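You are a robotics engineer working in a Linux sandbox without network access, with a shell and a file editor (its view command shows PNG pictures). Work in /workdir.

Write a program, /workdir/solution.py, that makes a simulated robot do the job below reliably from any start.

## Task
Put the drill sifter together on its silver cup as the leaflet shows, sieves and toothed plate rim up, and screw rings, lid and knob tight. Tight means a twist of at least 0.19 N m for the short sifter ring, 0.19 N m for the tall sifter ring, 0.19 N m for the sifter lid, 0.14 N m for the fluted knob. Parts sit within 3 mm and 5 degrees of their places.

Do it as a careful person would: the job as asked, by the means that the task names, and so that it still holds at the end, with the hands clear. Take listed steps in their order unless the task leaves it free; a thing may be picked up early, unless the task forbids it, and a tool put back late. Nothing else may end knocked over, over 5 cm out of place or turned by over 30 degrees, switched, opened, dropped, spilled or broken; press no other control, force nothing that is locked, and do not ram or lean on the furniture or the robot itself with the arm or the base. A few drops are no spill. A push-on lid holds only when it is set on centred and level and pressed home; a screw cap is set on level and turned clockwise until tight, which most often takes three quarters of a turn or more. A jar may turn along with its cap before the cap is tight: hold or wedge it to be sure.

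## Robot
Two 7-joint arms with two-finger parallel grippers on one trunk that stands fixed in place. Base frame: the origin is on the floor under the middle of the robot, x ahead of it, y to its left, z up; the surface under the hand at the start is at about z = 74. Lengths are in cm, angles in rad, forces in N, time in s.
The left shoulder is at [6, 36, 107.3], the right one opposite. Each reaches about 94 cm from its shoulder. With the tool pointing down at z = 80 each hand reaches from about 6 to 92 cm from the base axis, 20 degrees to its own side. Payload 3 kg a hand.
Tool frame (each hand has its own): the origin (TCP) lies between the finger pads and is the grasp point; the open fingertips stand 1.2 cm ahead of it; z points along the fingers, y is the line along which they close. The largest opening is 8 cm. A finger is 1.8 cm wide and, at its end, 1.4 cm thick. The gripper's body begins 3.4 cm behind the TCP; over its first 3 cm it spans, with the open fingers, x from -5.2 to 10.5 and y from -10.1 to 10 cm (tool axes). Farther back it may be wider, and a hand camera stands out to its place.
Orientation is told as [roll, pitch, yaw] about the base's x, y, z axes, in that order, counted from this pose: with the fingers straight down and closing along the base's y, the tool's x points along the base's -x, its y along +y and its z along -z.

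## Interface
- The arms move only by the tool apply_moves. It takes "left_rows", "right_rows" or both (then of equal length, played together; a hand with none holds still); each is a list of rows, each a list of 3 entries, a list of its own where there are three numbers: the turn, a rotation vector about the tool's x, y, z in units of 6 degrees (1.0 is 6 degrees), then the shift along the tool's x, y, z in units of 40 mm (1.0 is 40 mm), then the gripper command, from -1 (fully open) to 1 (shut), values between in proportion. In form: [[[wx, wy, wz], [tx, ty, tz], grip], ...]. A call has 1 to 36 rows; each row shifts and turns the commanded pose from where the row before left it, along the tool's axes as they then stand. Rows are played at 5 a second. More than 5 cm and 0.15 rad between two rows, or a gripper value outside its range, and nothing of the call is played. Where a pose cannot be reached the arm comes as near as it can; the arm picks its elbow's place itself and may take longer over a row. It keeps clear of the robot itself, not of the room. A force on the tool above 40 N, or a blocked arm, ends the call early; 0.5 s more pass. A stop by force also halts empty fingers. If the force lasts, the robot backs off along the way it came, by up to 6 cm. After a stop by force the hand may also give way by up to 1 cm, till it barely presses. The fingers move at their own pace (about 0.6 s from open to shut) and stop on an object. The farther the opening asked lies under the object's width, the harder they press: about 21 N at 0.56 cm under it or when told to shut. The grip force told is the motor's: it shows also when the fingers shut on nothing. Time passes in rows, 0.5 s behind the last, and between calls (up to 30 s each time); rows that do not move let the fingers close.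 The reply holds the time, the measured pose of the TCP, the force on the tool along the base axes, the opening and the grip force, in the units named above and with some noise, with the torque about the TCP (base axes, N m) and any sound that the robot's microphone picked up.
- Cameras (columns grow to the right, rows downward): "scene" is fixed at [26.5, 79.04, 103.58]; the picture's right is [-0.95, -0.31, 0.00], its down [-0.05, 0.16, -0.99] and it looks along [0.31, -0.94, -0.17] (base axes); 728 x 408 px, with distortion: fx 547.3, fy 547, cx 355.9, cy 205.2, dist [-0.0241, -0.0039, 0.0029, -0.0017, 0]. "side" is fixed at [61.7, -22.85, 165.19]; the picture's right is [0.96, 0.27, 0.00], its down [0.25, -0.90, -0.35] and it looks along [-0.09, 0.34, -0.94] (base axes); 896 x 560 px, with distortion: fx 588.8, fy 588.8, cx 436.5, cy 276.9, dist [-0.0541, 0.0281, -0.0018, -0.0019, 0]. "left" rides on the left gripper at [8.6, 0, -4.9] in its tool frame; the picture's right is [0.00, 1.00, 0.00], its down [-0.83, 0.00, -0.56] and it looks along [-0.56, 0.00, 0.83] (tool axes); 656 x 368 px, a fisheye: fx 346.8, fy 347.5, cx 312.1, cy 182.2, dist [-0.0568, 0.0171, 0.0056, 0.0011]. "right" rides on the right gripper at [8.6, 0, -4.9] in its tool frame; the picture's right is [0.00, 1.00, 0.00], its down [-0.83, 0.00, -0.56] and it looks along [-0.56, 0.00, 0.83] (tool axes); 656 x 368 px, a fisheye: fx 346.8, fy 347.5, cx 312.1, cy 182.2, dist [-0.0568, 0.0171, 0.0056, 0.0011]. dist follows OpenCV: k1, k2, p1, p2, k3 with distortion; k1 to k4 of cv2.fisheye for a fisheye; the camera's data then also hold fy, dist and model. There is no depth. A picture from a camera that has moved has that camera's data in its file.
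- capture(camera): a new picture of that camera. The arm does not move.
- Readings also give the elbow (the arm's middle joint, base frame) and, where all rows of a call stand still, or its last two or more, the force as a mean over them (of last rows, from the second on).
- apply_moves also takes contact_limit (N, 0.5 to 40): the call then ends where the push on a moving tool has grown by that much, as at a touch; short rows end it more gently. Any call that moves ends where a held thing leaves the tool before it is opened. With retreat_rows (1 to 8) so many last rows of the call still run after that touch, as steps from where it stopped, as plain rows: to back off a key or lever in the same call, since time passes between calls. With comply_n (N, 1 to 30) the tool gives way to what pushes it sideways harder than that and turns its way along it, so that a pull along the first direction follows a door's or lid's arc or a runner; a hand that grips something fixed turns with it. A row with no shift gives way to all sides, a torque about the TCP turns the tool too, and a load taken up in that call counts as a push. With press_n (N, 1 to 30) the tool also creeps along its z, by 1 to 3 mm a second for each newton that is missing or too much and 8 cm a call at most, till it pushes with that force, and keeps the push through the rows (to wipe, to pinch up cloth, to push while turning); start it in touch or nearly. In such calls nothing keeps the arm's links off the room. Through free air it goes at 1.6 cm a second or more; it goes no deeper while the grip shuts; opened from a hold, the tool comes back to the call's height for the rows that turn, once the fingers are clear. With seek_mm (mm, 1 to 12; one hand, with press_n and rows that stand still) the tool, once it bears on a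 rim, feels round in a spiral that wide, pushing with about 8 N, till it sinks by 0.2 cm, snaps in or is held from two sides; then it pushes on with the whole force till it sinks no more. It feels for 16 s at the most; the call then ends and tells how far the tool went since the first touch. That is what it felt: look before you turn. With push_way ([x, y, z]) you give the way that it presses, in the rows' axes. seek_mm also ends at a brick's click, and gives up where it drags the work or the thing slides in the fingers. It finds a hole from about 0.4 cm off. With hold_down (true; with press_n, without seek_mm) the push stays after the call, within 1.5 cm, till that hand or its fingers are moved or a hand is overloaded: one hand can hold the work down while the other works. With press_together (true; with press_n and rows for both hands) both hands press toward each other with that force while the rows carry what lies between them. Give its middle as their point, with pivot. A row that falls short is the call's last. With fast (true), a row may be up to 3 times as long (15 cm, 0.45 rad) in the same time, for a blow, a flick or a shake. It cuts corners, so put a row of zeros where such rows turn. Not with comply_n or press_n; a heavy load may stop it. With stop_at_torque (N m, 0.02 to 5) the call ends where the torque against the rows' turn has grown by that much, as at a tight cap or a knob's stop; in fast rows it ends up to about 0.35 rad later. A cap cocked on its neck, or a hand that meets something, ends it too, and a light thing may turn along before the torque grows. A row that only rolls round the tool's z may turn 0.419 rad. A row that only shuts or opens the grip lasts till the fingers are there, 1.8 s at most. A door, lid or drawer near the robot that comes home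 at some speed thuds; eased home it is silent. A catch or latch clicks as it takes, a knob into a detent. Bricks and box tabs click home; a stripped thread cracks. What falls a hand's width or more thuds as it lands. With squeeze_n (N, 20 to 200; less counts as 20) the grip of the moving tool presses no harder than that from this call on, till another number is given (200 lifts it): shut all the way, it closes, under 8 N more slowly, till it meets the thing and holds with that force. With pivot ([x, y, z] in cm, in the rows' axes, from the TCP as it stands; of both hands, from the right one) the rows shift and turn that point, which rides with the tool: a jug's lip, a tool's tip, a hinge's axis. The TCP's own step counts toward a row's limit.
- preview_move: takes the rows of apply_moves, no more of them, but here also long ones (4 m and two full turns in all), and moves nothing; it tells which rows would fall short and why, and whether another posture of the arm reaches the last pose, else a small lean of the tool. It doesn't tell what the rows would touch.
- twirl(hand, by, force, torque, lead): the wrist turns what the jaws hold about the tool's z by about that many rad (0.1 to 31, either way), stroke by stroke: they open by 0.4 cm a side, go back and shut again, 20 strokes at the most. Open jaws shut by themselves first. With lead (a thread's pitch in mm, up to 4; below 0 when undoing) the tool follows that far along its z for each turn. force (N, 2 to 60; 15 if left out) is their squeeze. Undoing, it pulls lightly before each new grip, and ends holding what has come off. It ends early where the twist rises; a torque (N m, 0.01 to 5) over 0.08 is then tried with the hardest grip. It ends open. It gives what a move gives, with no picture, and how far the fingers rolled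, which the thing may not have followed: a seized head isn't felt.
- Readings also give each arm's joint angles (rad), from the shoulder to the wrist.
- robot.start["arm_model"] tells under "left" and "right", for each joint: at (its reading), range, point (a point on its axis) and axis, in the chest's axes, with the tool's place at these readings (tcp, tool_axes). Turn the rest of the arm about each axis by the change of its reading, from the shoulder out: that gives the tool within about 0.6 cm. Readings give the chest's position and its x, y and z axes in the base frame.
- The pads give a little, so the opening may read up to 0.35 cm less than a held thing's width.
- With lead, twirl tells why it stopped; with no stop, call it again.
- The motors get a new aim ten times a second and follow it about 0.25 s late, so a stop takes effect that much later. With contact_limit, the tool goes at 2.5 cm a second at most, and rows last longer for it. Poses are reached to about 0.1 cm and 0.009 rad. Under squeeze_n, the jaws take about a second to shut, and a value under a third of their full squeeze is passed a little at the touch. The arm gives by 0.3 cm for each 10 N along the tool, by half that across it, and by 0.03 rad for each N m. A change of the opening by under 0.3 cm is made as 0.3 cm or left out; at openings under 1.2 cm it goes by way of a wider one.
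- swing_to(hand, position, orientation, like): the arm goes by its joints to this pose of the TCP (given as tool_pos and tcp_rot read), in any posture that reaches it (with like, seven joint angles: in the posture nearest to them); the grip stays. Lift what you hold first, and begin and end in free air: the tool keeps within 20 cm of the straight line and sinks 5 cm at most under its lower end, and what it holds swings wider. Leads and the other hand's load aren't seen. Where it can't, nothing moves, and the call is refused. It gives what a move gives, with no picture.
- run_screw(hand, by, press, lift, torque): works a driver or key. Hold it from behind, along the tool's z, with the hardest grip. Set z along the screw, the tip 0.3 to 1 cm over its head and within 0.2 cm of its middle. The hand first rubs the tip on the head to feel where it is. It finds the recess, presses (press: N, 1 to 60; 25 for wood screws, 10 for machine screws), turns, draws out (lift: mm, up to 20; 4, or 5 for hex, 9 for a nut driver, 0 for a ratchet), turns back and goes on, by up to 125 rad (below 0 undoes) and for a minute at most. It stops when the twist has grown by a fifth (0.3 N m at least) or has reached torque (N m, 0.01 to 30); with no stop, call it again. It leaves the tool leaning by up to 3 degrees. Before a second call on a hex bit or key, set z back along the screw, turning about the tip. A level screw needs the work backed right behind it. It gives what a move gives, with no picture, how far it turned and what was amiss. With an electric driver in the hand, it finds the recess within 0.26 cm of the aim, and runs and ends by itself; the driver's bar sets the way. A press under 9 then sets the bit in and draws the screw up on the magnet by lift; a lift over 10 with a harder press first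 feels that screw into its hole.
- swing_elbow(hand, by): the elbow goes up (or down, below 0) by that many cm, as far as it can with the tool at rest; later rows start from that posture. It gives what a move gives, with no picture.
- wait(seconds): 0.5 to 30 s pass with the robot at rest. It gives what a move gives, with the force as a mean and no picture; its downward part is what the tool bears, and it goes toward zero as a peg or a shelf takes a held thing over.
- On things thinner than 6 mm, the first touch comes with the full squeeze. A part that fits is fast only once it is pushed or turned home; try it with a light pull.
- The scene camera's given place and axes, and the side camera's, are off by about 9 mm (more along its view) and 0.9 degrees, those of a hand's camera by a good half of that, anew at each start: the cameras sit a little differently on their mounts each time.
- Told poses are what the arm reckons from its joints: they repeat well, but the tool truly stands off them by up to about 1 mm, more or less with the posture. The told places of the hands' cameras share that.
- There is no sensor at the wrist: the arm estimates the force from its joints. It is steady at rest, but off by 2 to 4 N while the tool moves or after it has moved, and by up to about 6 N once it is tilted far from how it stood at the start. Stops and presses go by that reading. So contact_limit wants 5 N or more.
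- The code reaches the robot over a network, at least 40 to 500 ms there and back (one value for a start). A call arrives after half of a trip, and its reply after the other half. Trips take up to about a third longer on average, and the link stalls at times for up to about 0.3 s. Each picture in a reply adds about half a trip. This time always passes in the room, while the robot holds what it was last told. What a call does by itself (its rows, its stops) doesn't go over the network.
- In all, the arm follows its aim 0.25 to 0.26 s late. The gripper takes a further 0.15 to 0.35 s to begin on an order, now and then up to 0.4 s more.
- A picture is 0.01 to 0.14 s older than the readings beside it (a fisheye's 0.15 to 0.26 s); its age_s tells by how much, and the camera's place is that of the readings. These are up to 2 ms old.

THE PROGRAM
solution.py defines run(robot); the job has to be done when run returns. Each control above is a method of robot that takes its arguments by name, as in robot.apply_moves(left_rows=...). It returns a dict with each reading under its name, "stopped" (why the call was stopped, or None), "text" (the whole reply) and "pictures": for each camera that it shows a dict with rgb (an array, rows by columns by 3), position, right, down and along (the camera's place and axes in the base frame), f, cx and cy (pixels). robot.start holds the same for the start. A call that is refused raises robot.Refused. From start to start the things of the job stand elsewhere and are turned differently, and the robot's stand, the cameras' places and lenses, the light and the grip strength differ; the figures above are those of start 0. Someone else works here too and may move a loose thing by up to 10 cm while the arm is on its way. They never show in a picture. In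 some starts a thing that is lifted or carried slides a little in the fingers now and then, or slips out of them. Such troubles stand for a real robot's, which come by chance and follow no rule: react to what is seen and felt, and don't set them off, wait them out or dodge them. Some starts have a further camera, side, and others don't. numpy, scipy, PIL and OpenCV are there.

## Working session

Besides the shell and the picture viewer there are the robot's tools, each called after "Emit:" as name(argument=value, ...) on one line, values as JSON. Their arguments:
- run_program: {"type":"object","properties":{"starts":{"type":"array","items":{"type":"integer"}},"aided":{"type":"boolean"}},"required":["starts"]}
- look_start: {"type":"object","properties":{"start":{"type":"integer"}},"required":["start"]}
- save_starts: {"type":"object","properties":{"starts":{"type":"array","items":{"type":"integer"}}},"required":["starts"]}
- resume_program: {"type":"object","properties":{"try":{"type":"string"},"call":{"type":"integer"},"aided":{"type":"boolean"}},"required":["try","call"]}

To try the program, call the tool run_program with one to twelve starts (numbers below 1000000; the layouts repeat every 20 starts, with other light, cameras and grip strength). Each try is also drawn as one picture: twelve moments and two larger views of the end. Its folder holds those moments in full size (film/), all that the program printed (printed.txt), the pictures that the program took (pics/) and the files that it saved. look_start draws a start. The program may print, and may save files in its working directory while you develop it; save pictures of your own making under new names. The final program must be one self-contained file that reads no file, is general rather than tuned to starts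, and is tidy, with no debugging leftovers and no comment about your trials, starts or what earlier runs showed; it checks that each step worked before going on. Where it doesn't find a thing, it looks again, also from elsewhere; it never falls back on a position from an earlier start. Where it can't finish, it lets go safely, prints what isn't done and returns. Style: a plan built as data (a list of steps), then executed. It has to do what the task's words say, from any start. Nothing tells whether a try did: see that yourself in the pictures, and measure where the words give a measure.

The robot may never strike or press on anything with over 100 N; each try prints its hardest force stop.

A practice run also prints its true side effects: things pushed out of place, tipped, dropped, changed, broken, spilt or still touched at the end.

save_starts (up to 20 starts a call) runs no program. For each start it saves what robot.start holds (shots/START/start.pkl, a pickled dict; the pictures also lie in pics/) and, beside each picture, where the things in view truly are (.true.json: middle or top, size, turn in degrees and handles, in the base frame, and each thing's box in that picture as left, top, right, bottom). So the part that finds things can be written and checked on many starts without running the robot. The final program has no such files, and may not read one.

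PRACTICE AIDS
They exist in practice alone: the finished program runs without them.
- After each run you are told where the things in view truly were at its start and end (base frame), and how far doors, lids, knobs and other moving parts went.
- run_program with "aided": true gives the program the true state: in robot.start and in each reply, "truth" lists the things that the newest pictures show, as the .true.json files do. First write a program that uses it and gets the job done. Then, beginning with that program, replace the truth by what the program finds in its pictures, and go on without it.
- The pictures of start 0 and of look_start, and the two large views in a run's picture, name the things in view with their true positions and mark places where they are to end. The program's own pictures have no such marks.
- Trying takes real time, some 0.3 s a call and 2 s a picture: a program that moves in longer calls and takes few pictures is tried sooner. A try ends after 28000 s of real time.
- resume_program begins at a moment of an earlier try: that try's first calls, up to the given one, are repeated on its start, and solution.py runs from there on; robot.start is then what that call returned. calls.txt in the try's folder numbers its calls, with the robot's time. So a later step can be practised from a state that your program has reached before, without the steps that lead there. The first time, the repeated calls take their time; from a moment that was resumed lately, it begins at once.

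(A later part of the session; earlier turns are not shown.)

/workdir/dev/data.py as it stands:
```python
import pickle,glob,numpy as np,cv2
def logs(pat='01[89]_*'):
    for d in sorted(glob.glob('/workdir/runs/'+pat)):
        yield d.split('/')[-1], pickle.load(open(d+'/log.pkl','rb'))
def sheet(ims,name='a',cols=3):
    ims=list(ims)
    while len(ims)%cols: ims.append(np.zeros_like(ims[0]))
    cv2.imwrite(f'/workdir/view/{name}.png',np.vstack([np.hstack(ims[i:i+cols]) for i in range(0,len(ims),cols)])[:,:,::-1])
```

View /workdir/view/a.png

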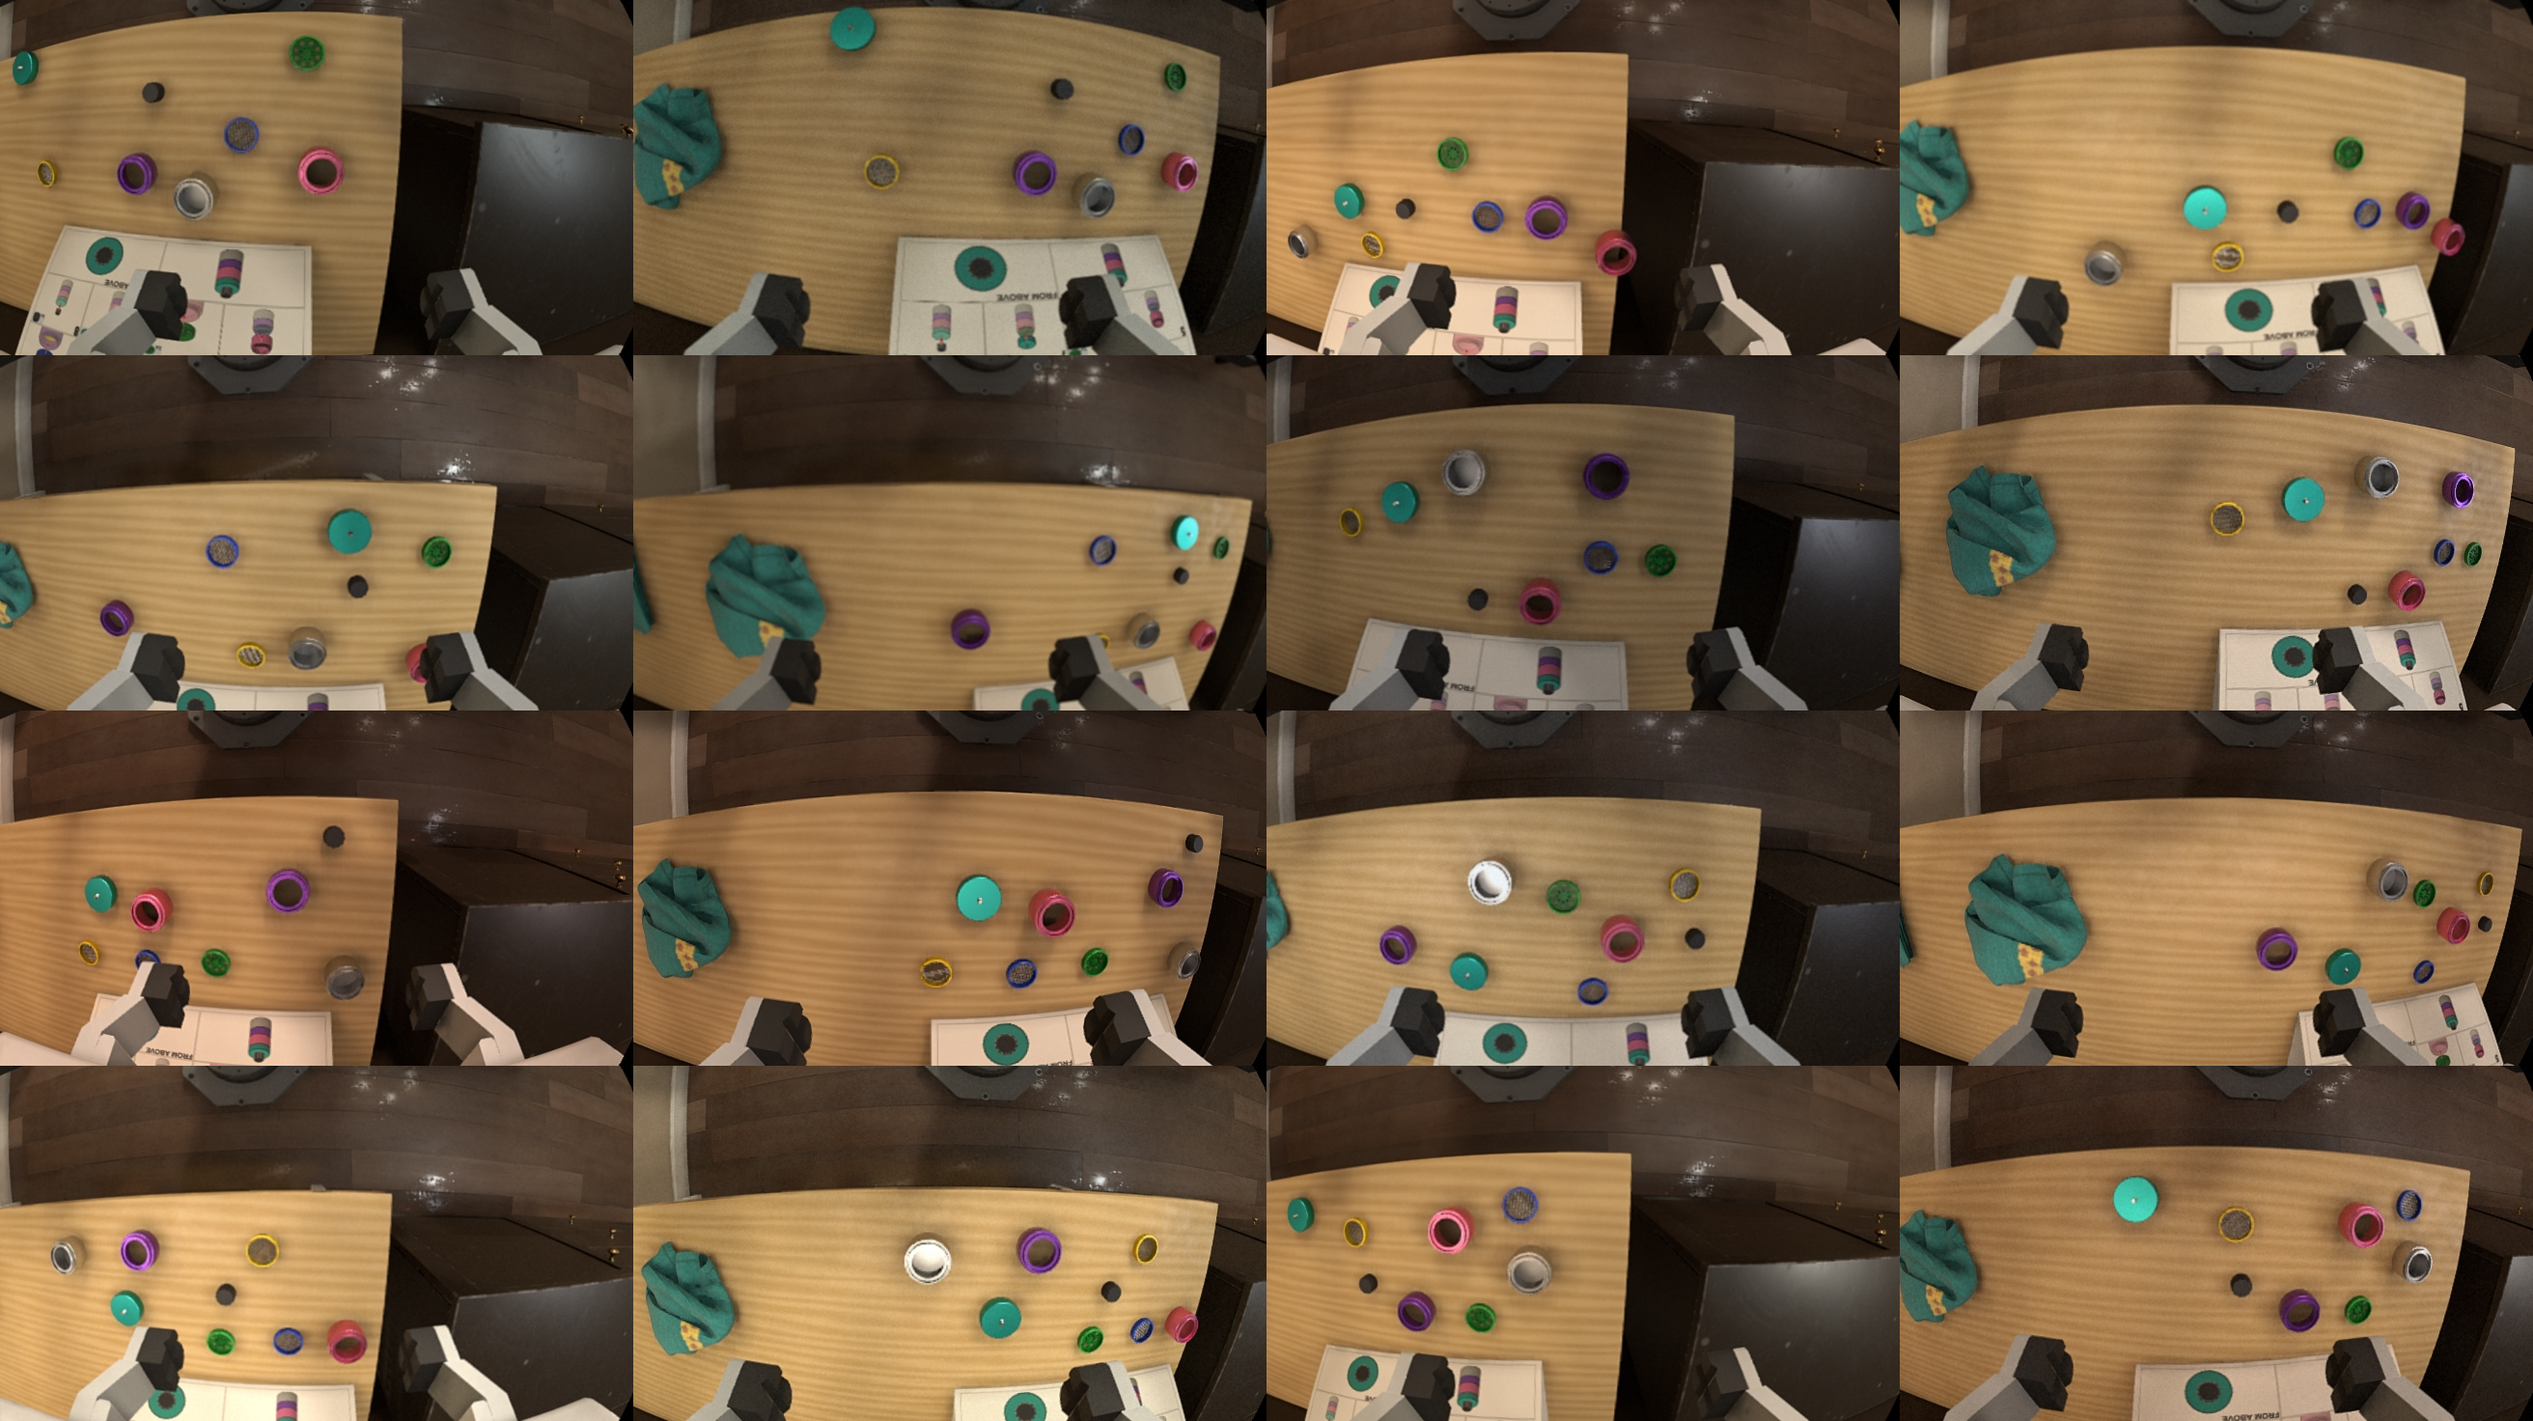

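View /workdir/view/b.png

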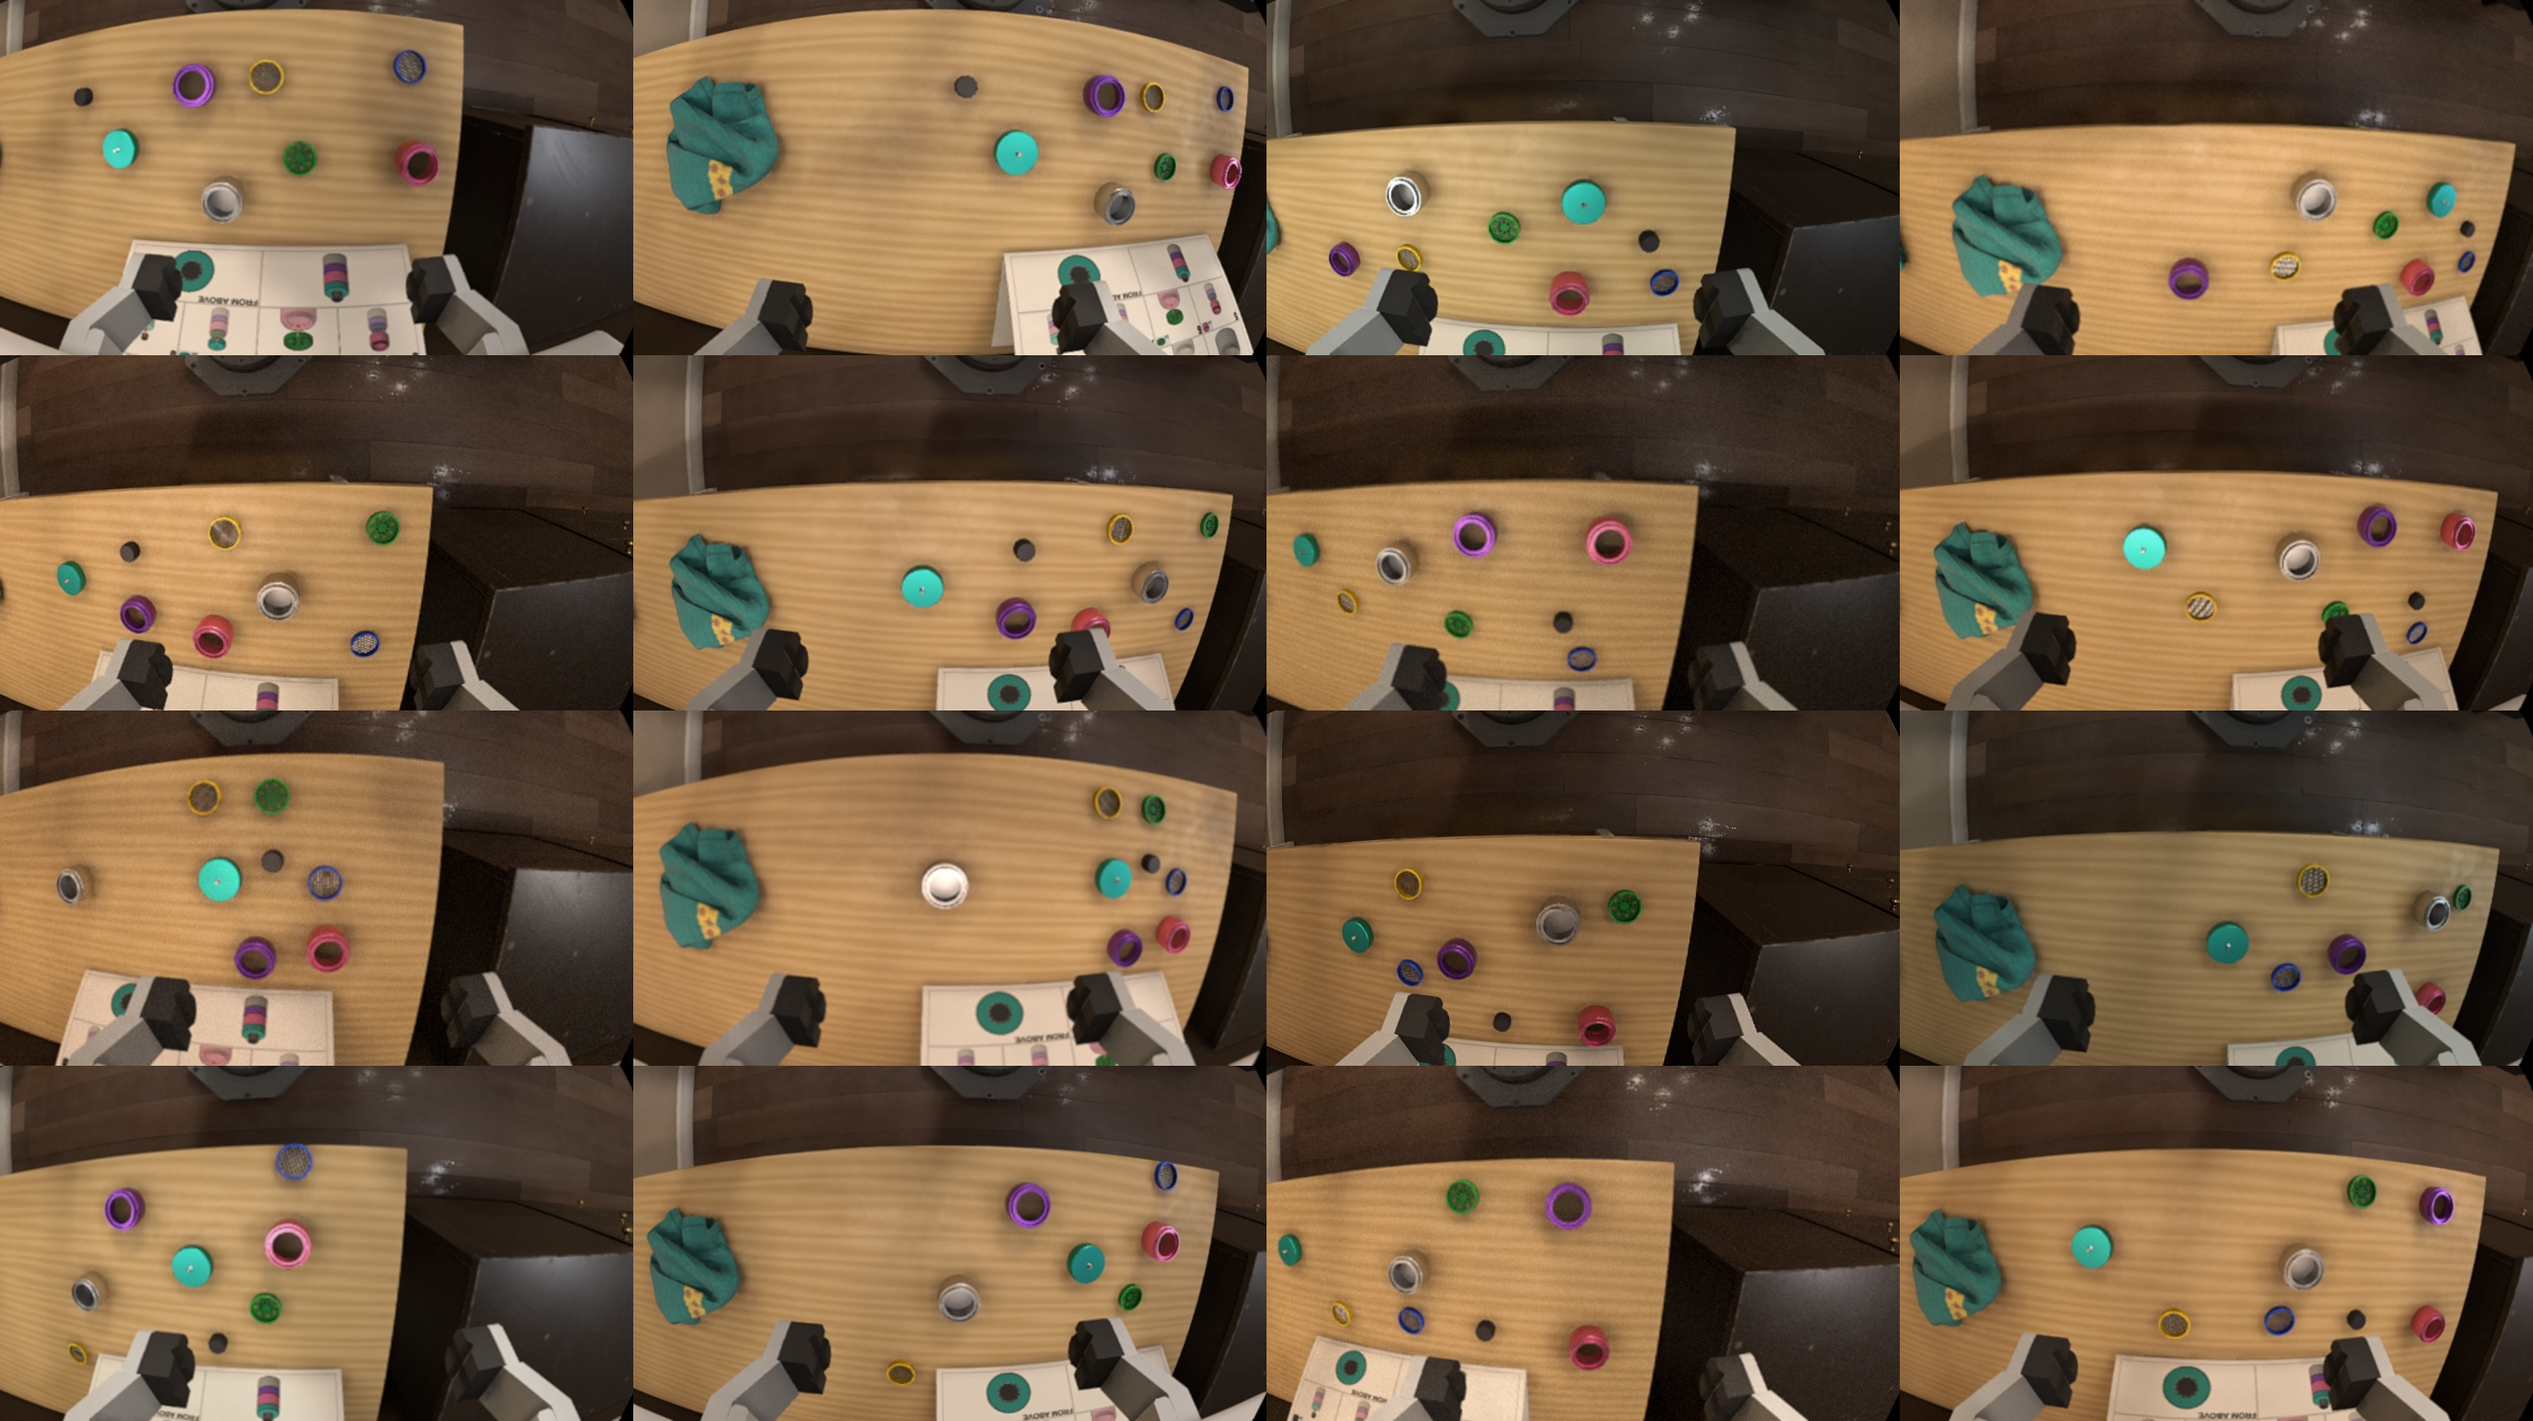

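```bash
cd /workdir; cat > /tmp/c.py <<'E'
import sys; sys.path.insert(0,'/workdir/dev')
from data import *
def proj(p,P):
    M=np.array([p['right'],p['down'],p['along']]); q=(P-np.array(p['position']))@M.T
    r=np.hypot(q[:,0],q[:,1]); t=np.arctan2(r,q[:,2]); k=p['dist']
    td=t*(1+k[0]*t**2+k[1]*t**4+k[2]*t**6+k[3]*t**8)
    return np.c_[p['cx']+p['f']*td*q[:,0]/r,p['cy']+p['fy']*td*q[:,1]/r]
L=pickle.load(open('/workdir/runs/002_start0/log.pkl','rb'))
r=L[1][2]; p=r['pictures']['right']; print({k:v for k,v in p.items() if k!='rgb'}); print([t for t in r['truth'] if 'leaf' in t['name']])
print(r['right_tool_pos'],r['right_tcp_rot'])
print(proj(p,np.array([[72.25,1.8-21,74],[72.25,22.8,74],[81.9,1.8-21,100.5],[81.9,22.8,100.5],[91.5,-19.2,100.5],[91.5,22.8,100.5]])))
ims=[];cups=[]
W=[]
for n,L in logs():
    for t,c,r in L:
        im=r['pictures'][c]['rgb']
        hsv=cv2.cvtColor(im.astype(np.float32)/255,cv2.COLOR_RGB2HSV)
        m=(hsv[...,0]>10)&(hsv[...,0]<55)&(hsv[...,1]>.33)&(hsv[...,1]<.8)&(hsv[...,2]>.33)
        W.append(np.r_[np.median(im[m],0),np.median(hsv[m],0),m.mean()])
        if 'cup' in t: cups.append(im[70:330,180:460])
W=np.array(W); print(np.round(np.percentile(W,[0,5,50,95,100],axis=0),2))
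sheet(cups,'a',5)
E
python /tmp/c.py
```

```text
{'position': array([ 56.04,   2.06, 104.69]), 'right': array([-0.0022,  1.    , -0.0027]), 'down': array([0.4984, 0.0034, 0.867 ]), 'along': array([ 8.670e-01,  6.000e-04, -4.984e-01]), 'f': 346.8, 'cx': 312.1, 'cy': 182.2, 'fy': 347.5, 'dist': array([-0.0568,  0.0171,  0.0056,  0.0011]), 'model': 'fisheye', 'age_s': 0.168}
[{'name': 'leaflet', 'centre': [81.9, 1.8, 87.3], 'size': [42.0, 19.3, 26.5], 'yaw': -90.0, 'tilt': 0, 'foot_top_z': [74.0, 100.5]}]Traceback (most recent call last):
  File "/tmp/c.py", line 10, in <module>
    print(r['right_tool_pos'],r['right_tcp_rot'])
          ~^^^^^^^^^^^^^^^^^^
KeyError: 'right_tool_pos'
```

View /workdir/view/a.png

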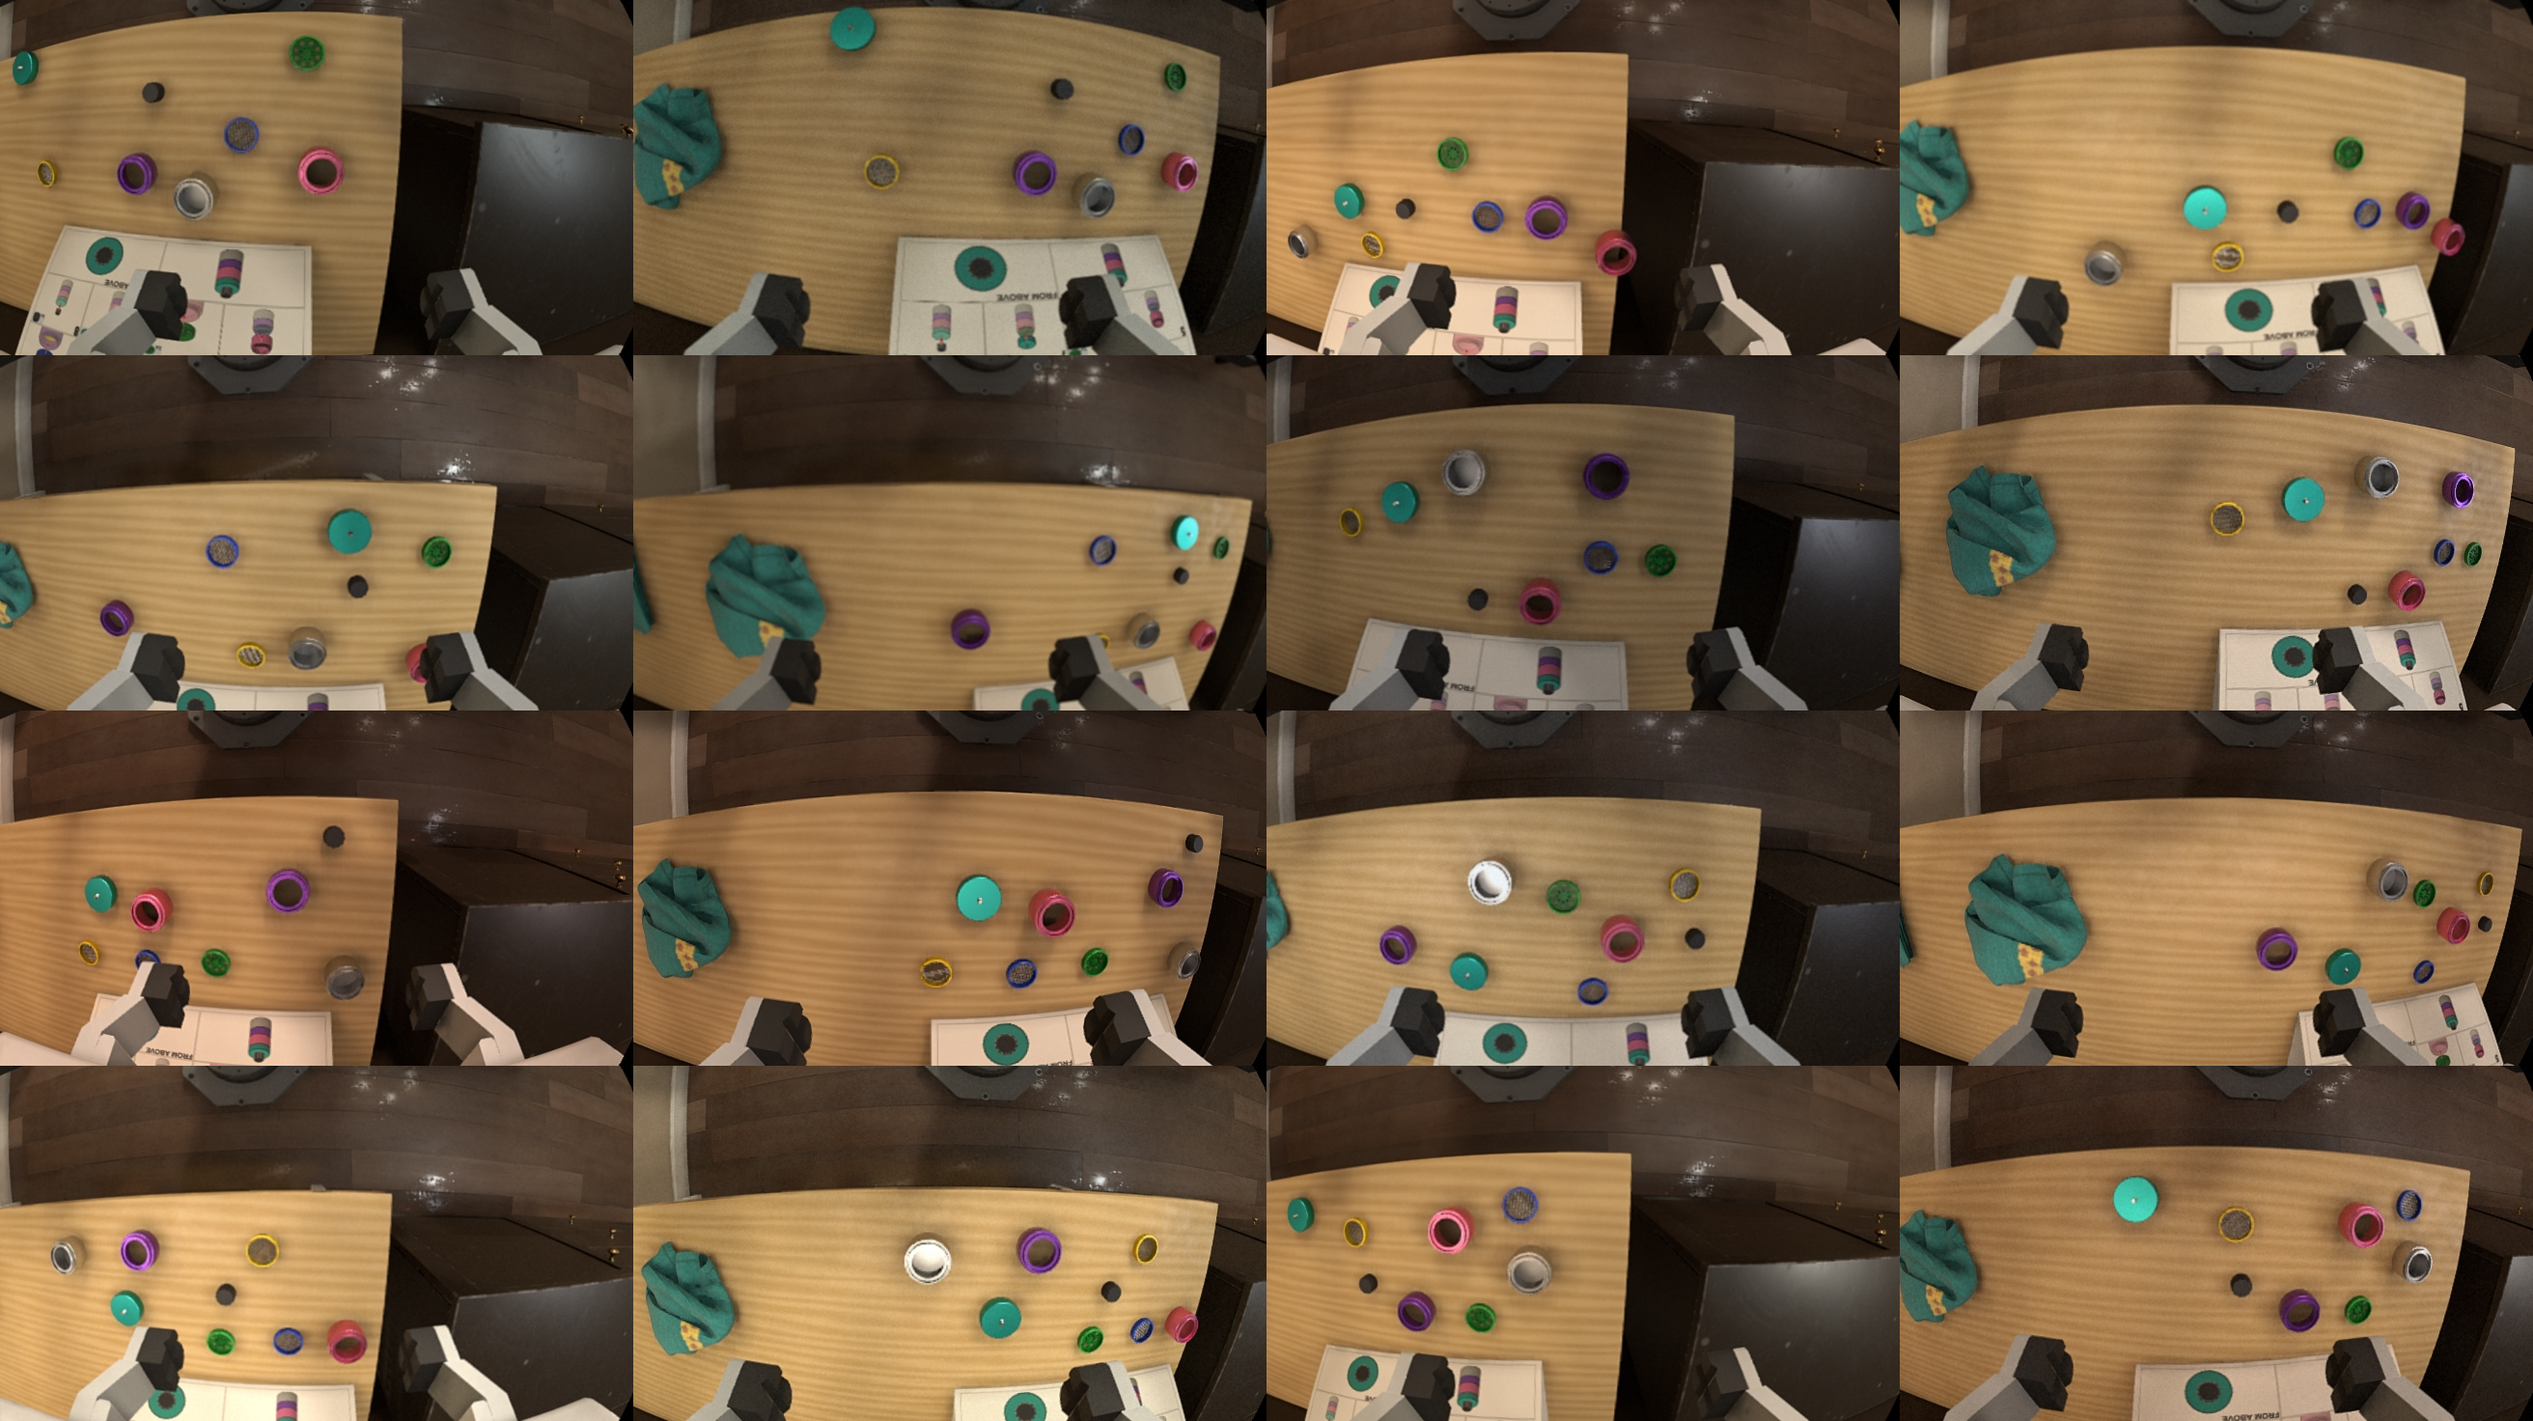

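```bash
cd /workdir; sed -i "s/^print(r\['right_tool_pos'\].*/print(list(r))/" /tmp/c.py; python /tmp/c.py | tail -14
```

```text
{'position': array([ 56.04,   2.06, 104.69]), 'right': array([-0.0022,  1.    , -0.0027]), 'down': array([0.4984, 0.0034, 0.867 ]), 'along': array([ 8.670e-01,  6.000e-04, -4.984e-01]), 'f': 346.8, 'cx': 312.1, 'cy': 182.2, 'fy': 347.5, 'dist': array([-0.0568,  0.0171,  0.0056,  0.0011]), 'model': 'fisheye', 'age_s': 0.168}
[{'name': 'leaflet', 'centre': [81.9, 1.8, 87.3], 'size': [42.0, 19.3, 26.5], 'yaw': -90.0, 'tilt': 0, 'foot_top_z': [74.0, 100.5]}]
['stopped', 'text', 'taken', 'truth', 'pictures']
[[117.6265649   11.32252109]
 [503.6071374   11.80195632]
 [ 76.85467762 283.80540423]
 [542.25669023 286.13469534]
 [124.52775666 305.30130375]
 [494.78979727 307.15093687]]
[[107.    85.    58.    28.36   0.44   0.42   0.3 ]
 [129.3  102.    64.65  30.     0.45   0.51   0.41]
 [164.5  126.    80.    32.58   0.5    0.65   0.63]
 [195.35 154.    99.    36.21   0.55   0.77   0.79]
 [222.   174.   112.    37.11   0.57   0.87   0.83]]
```

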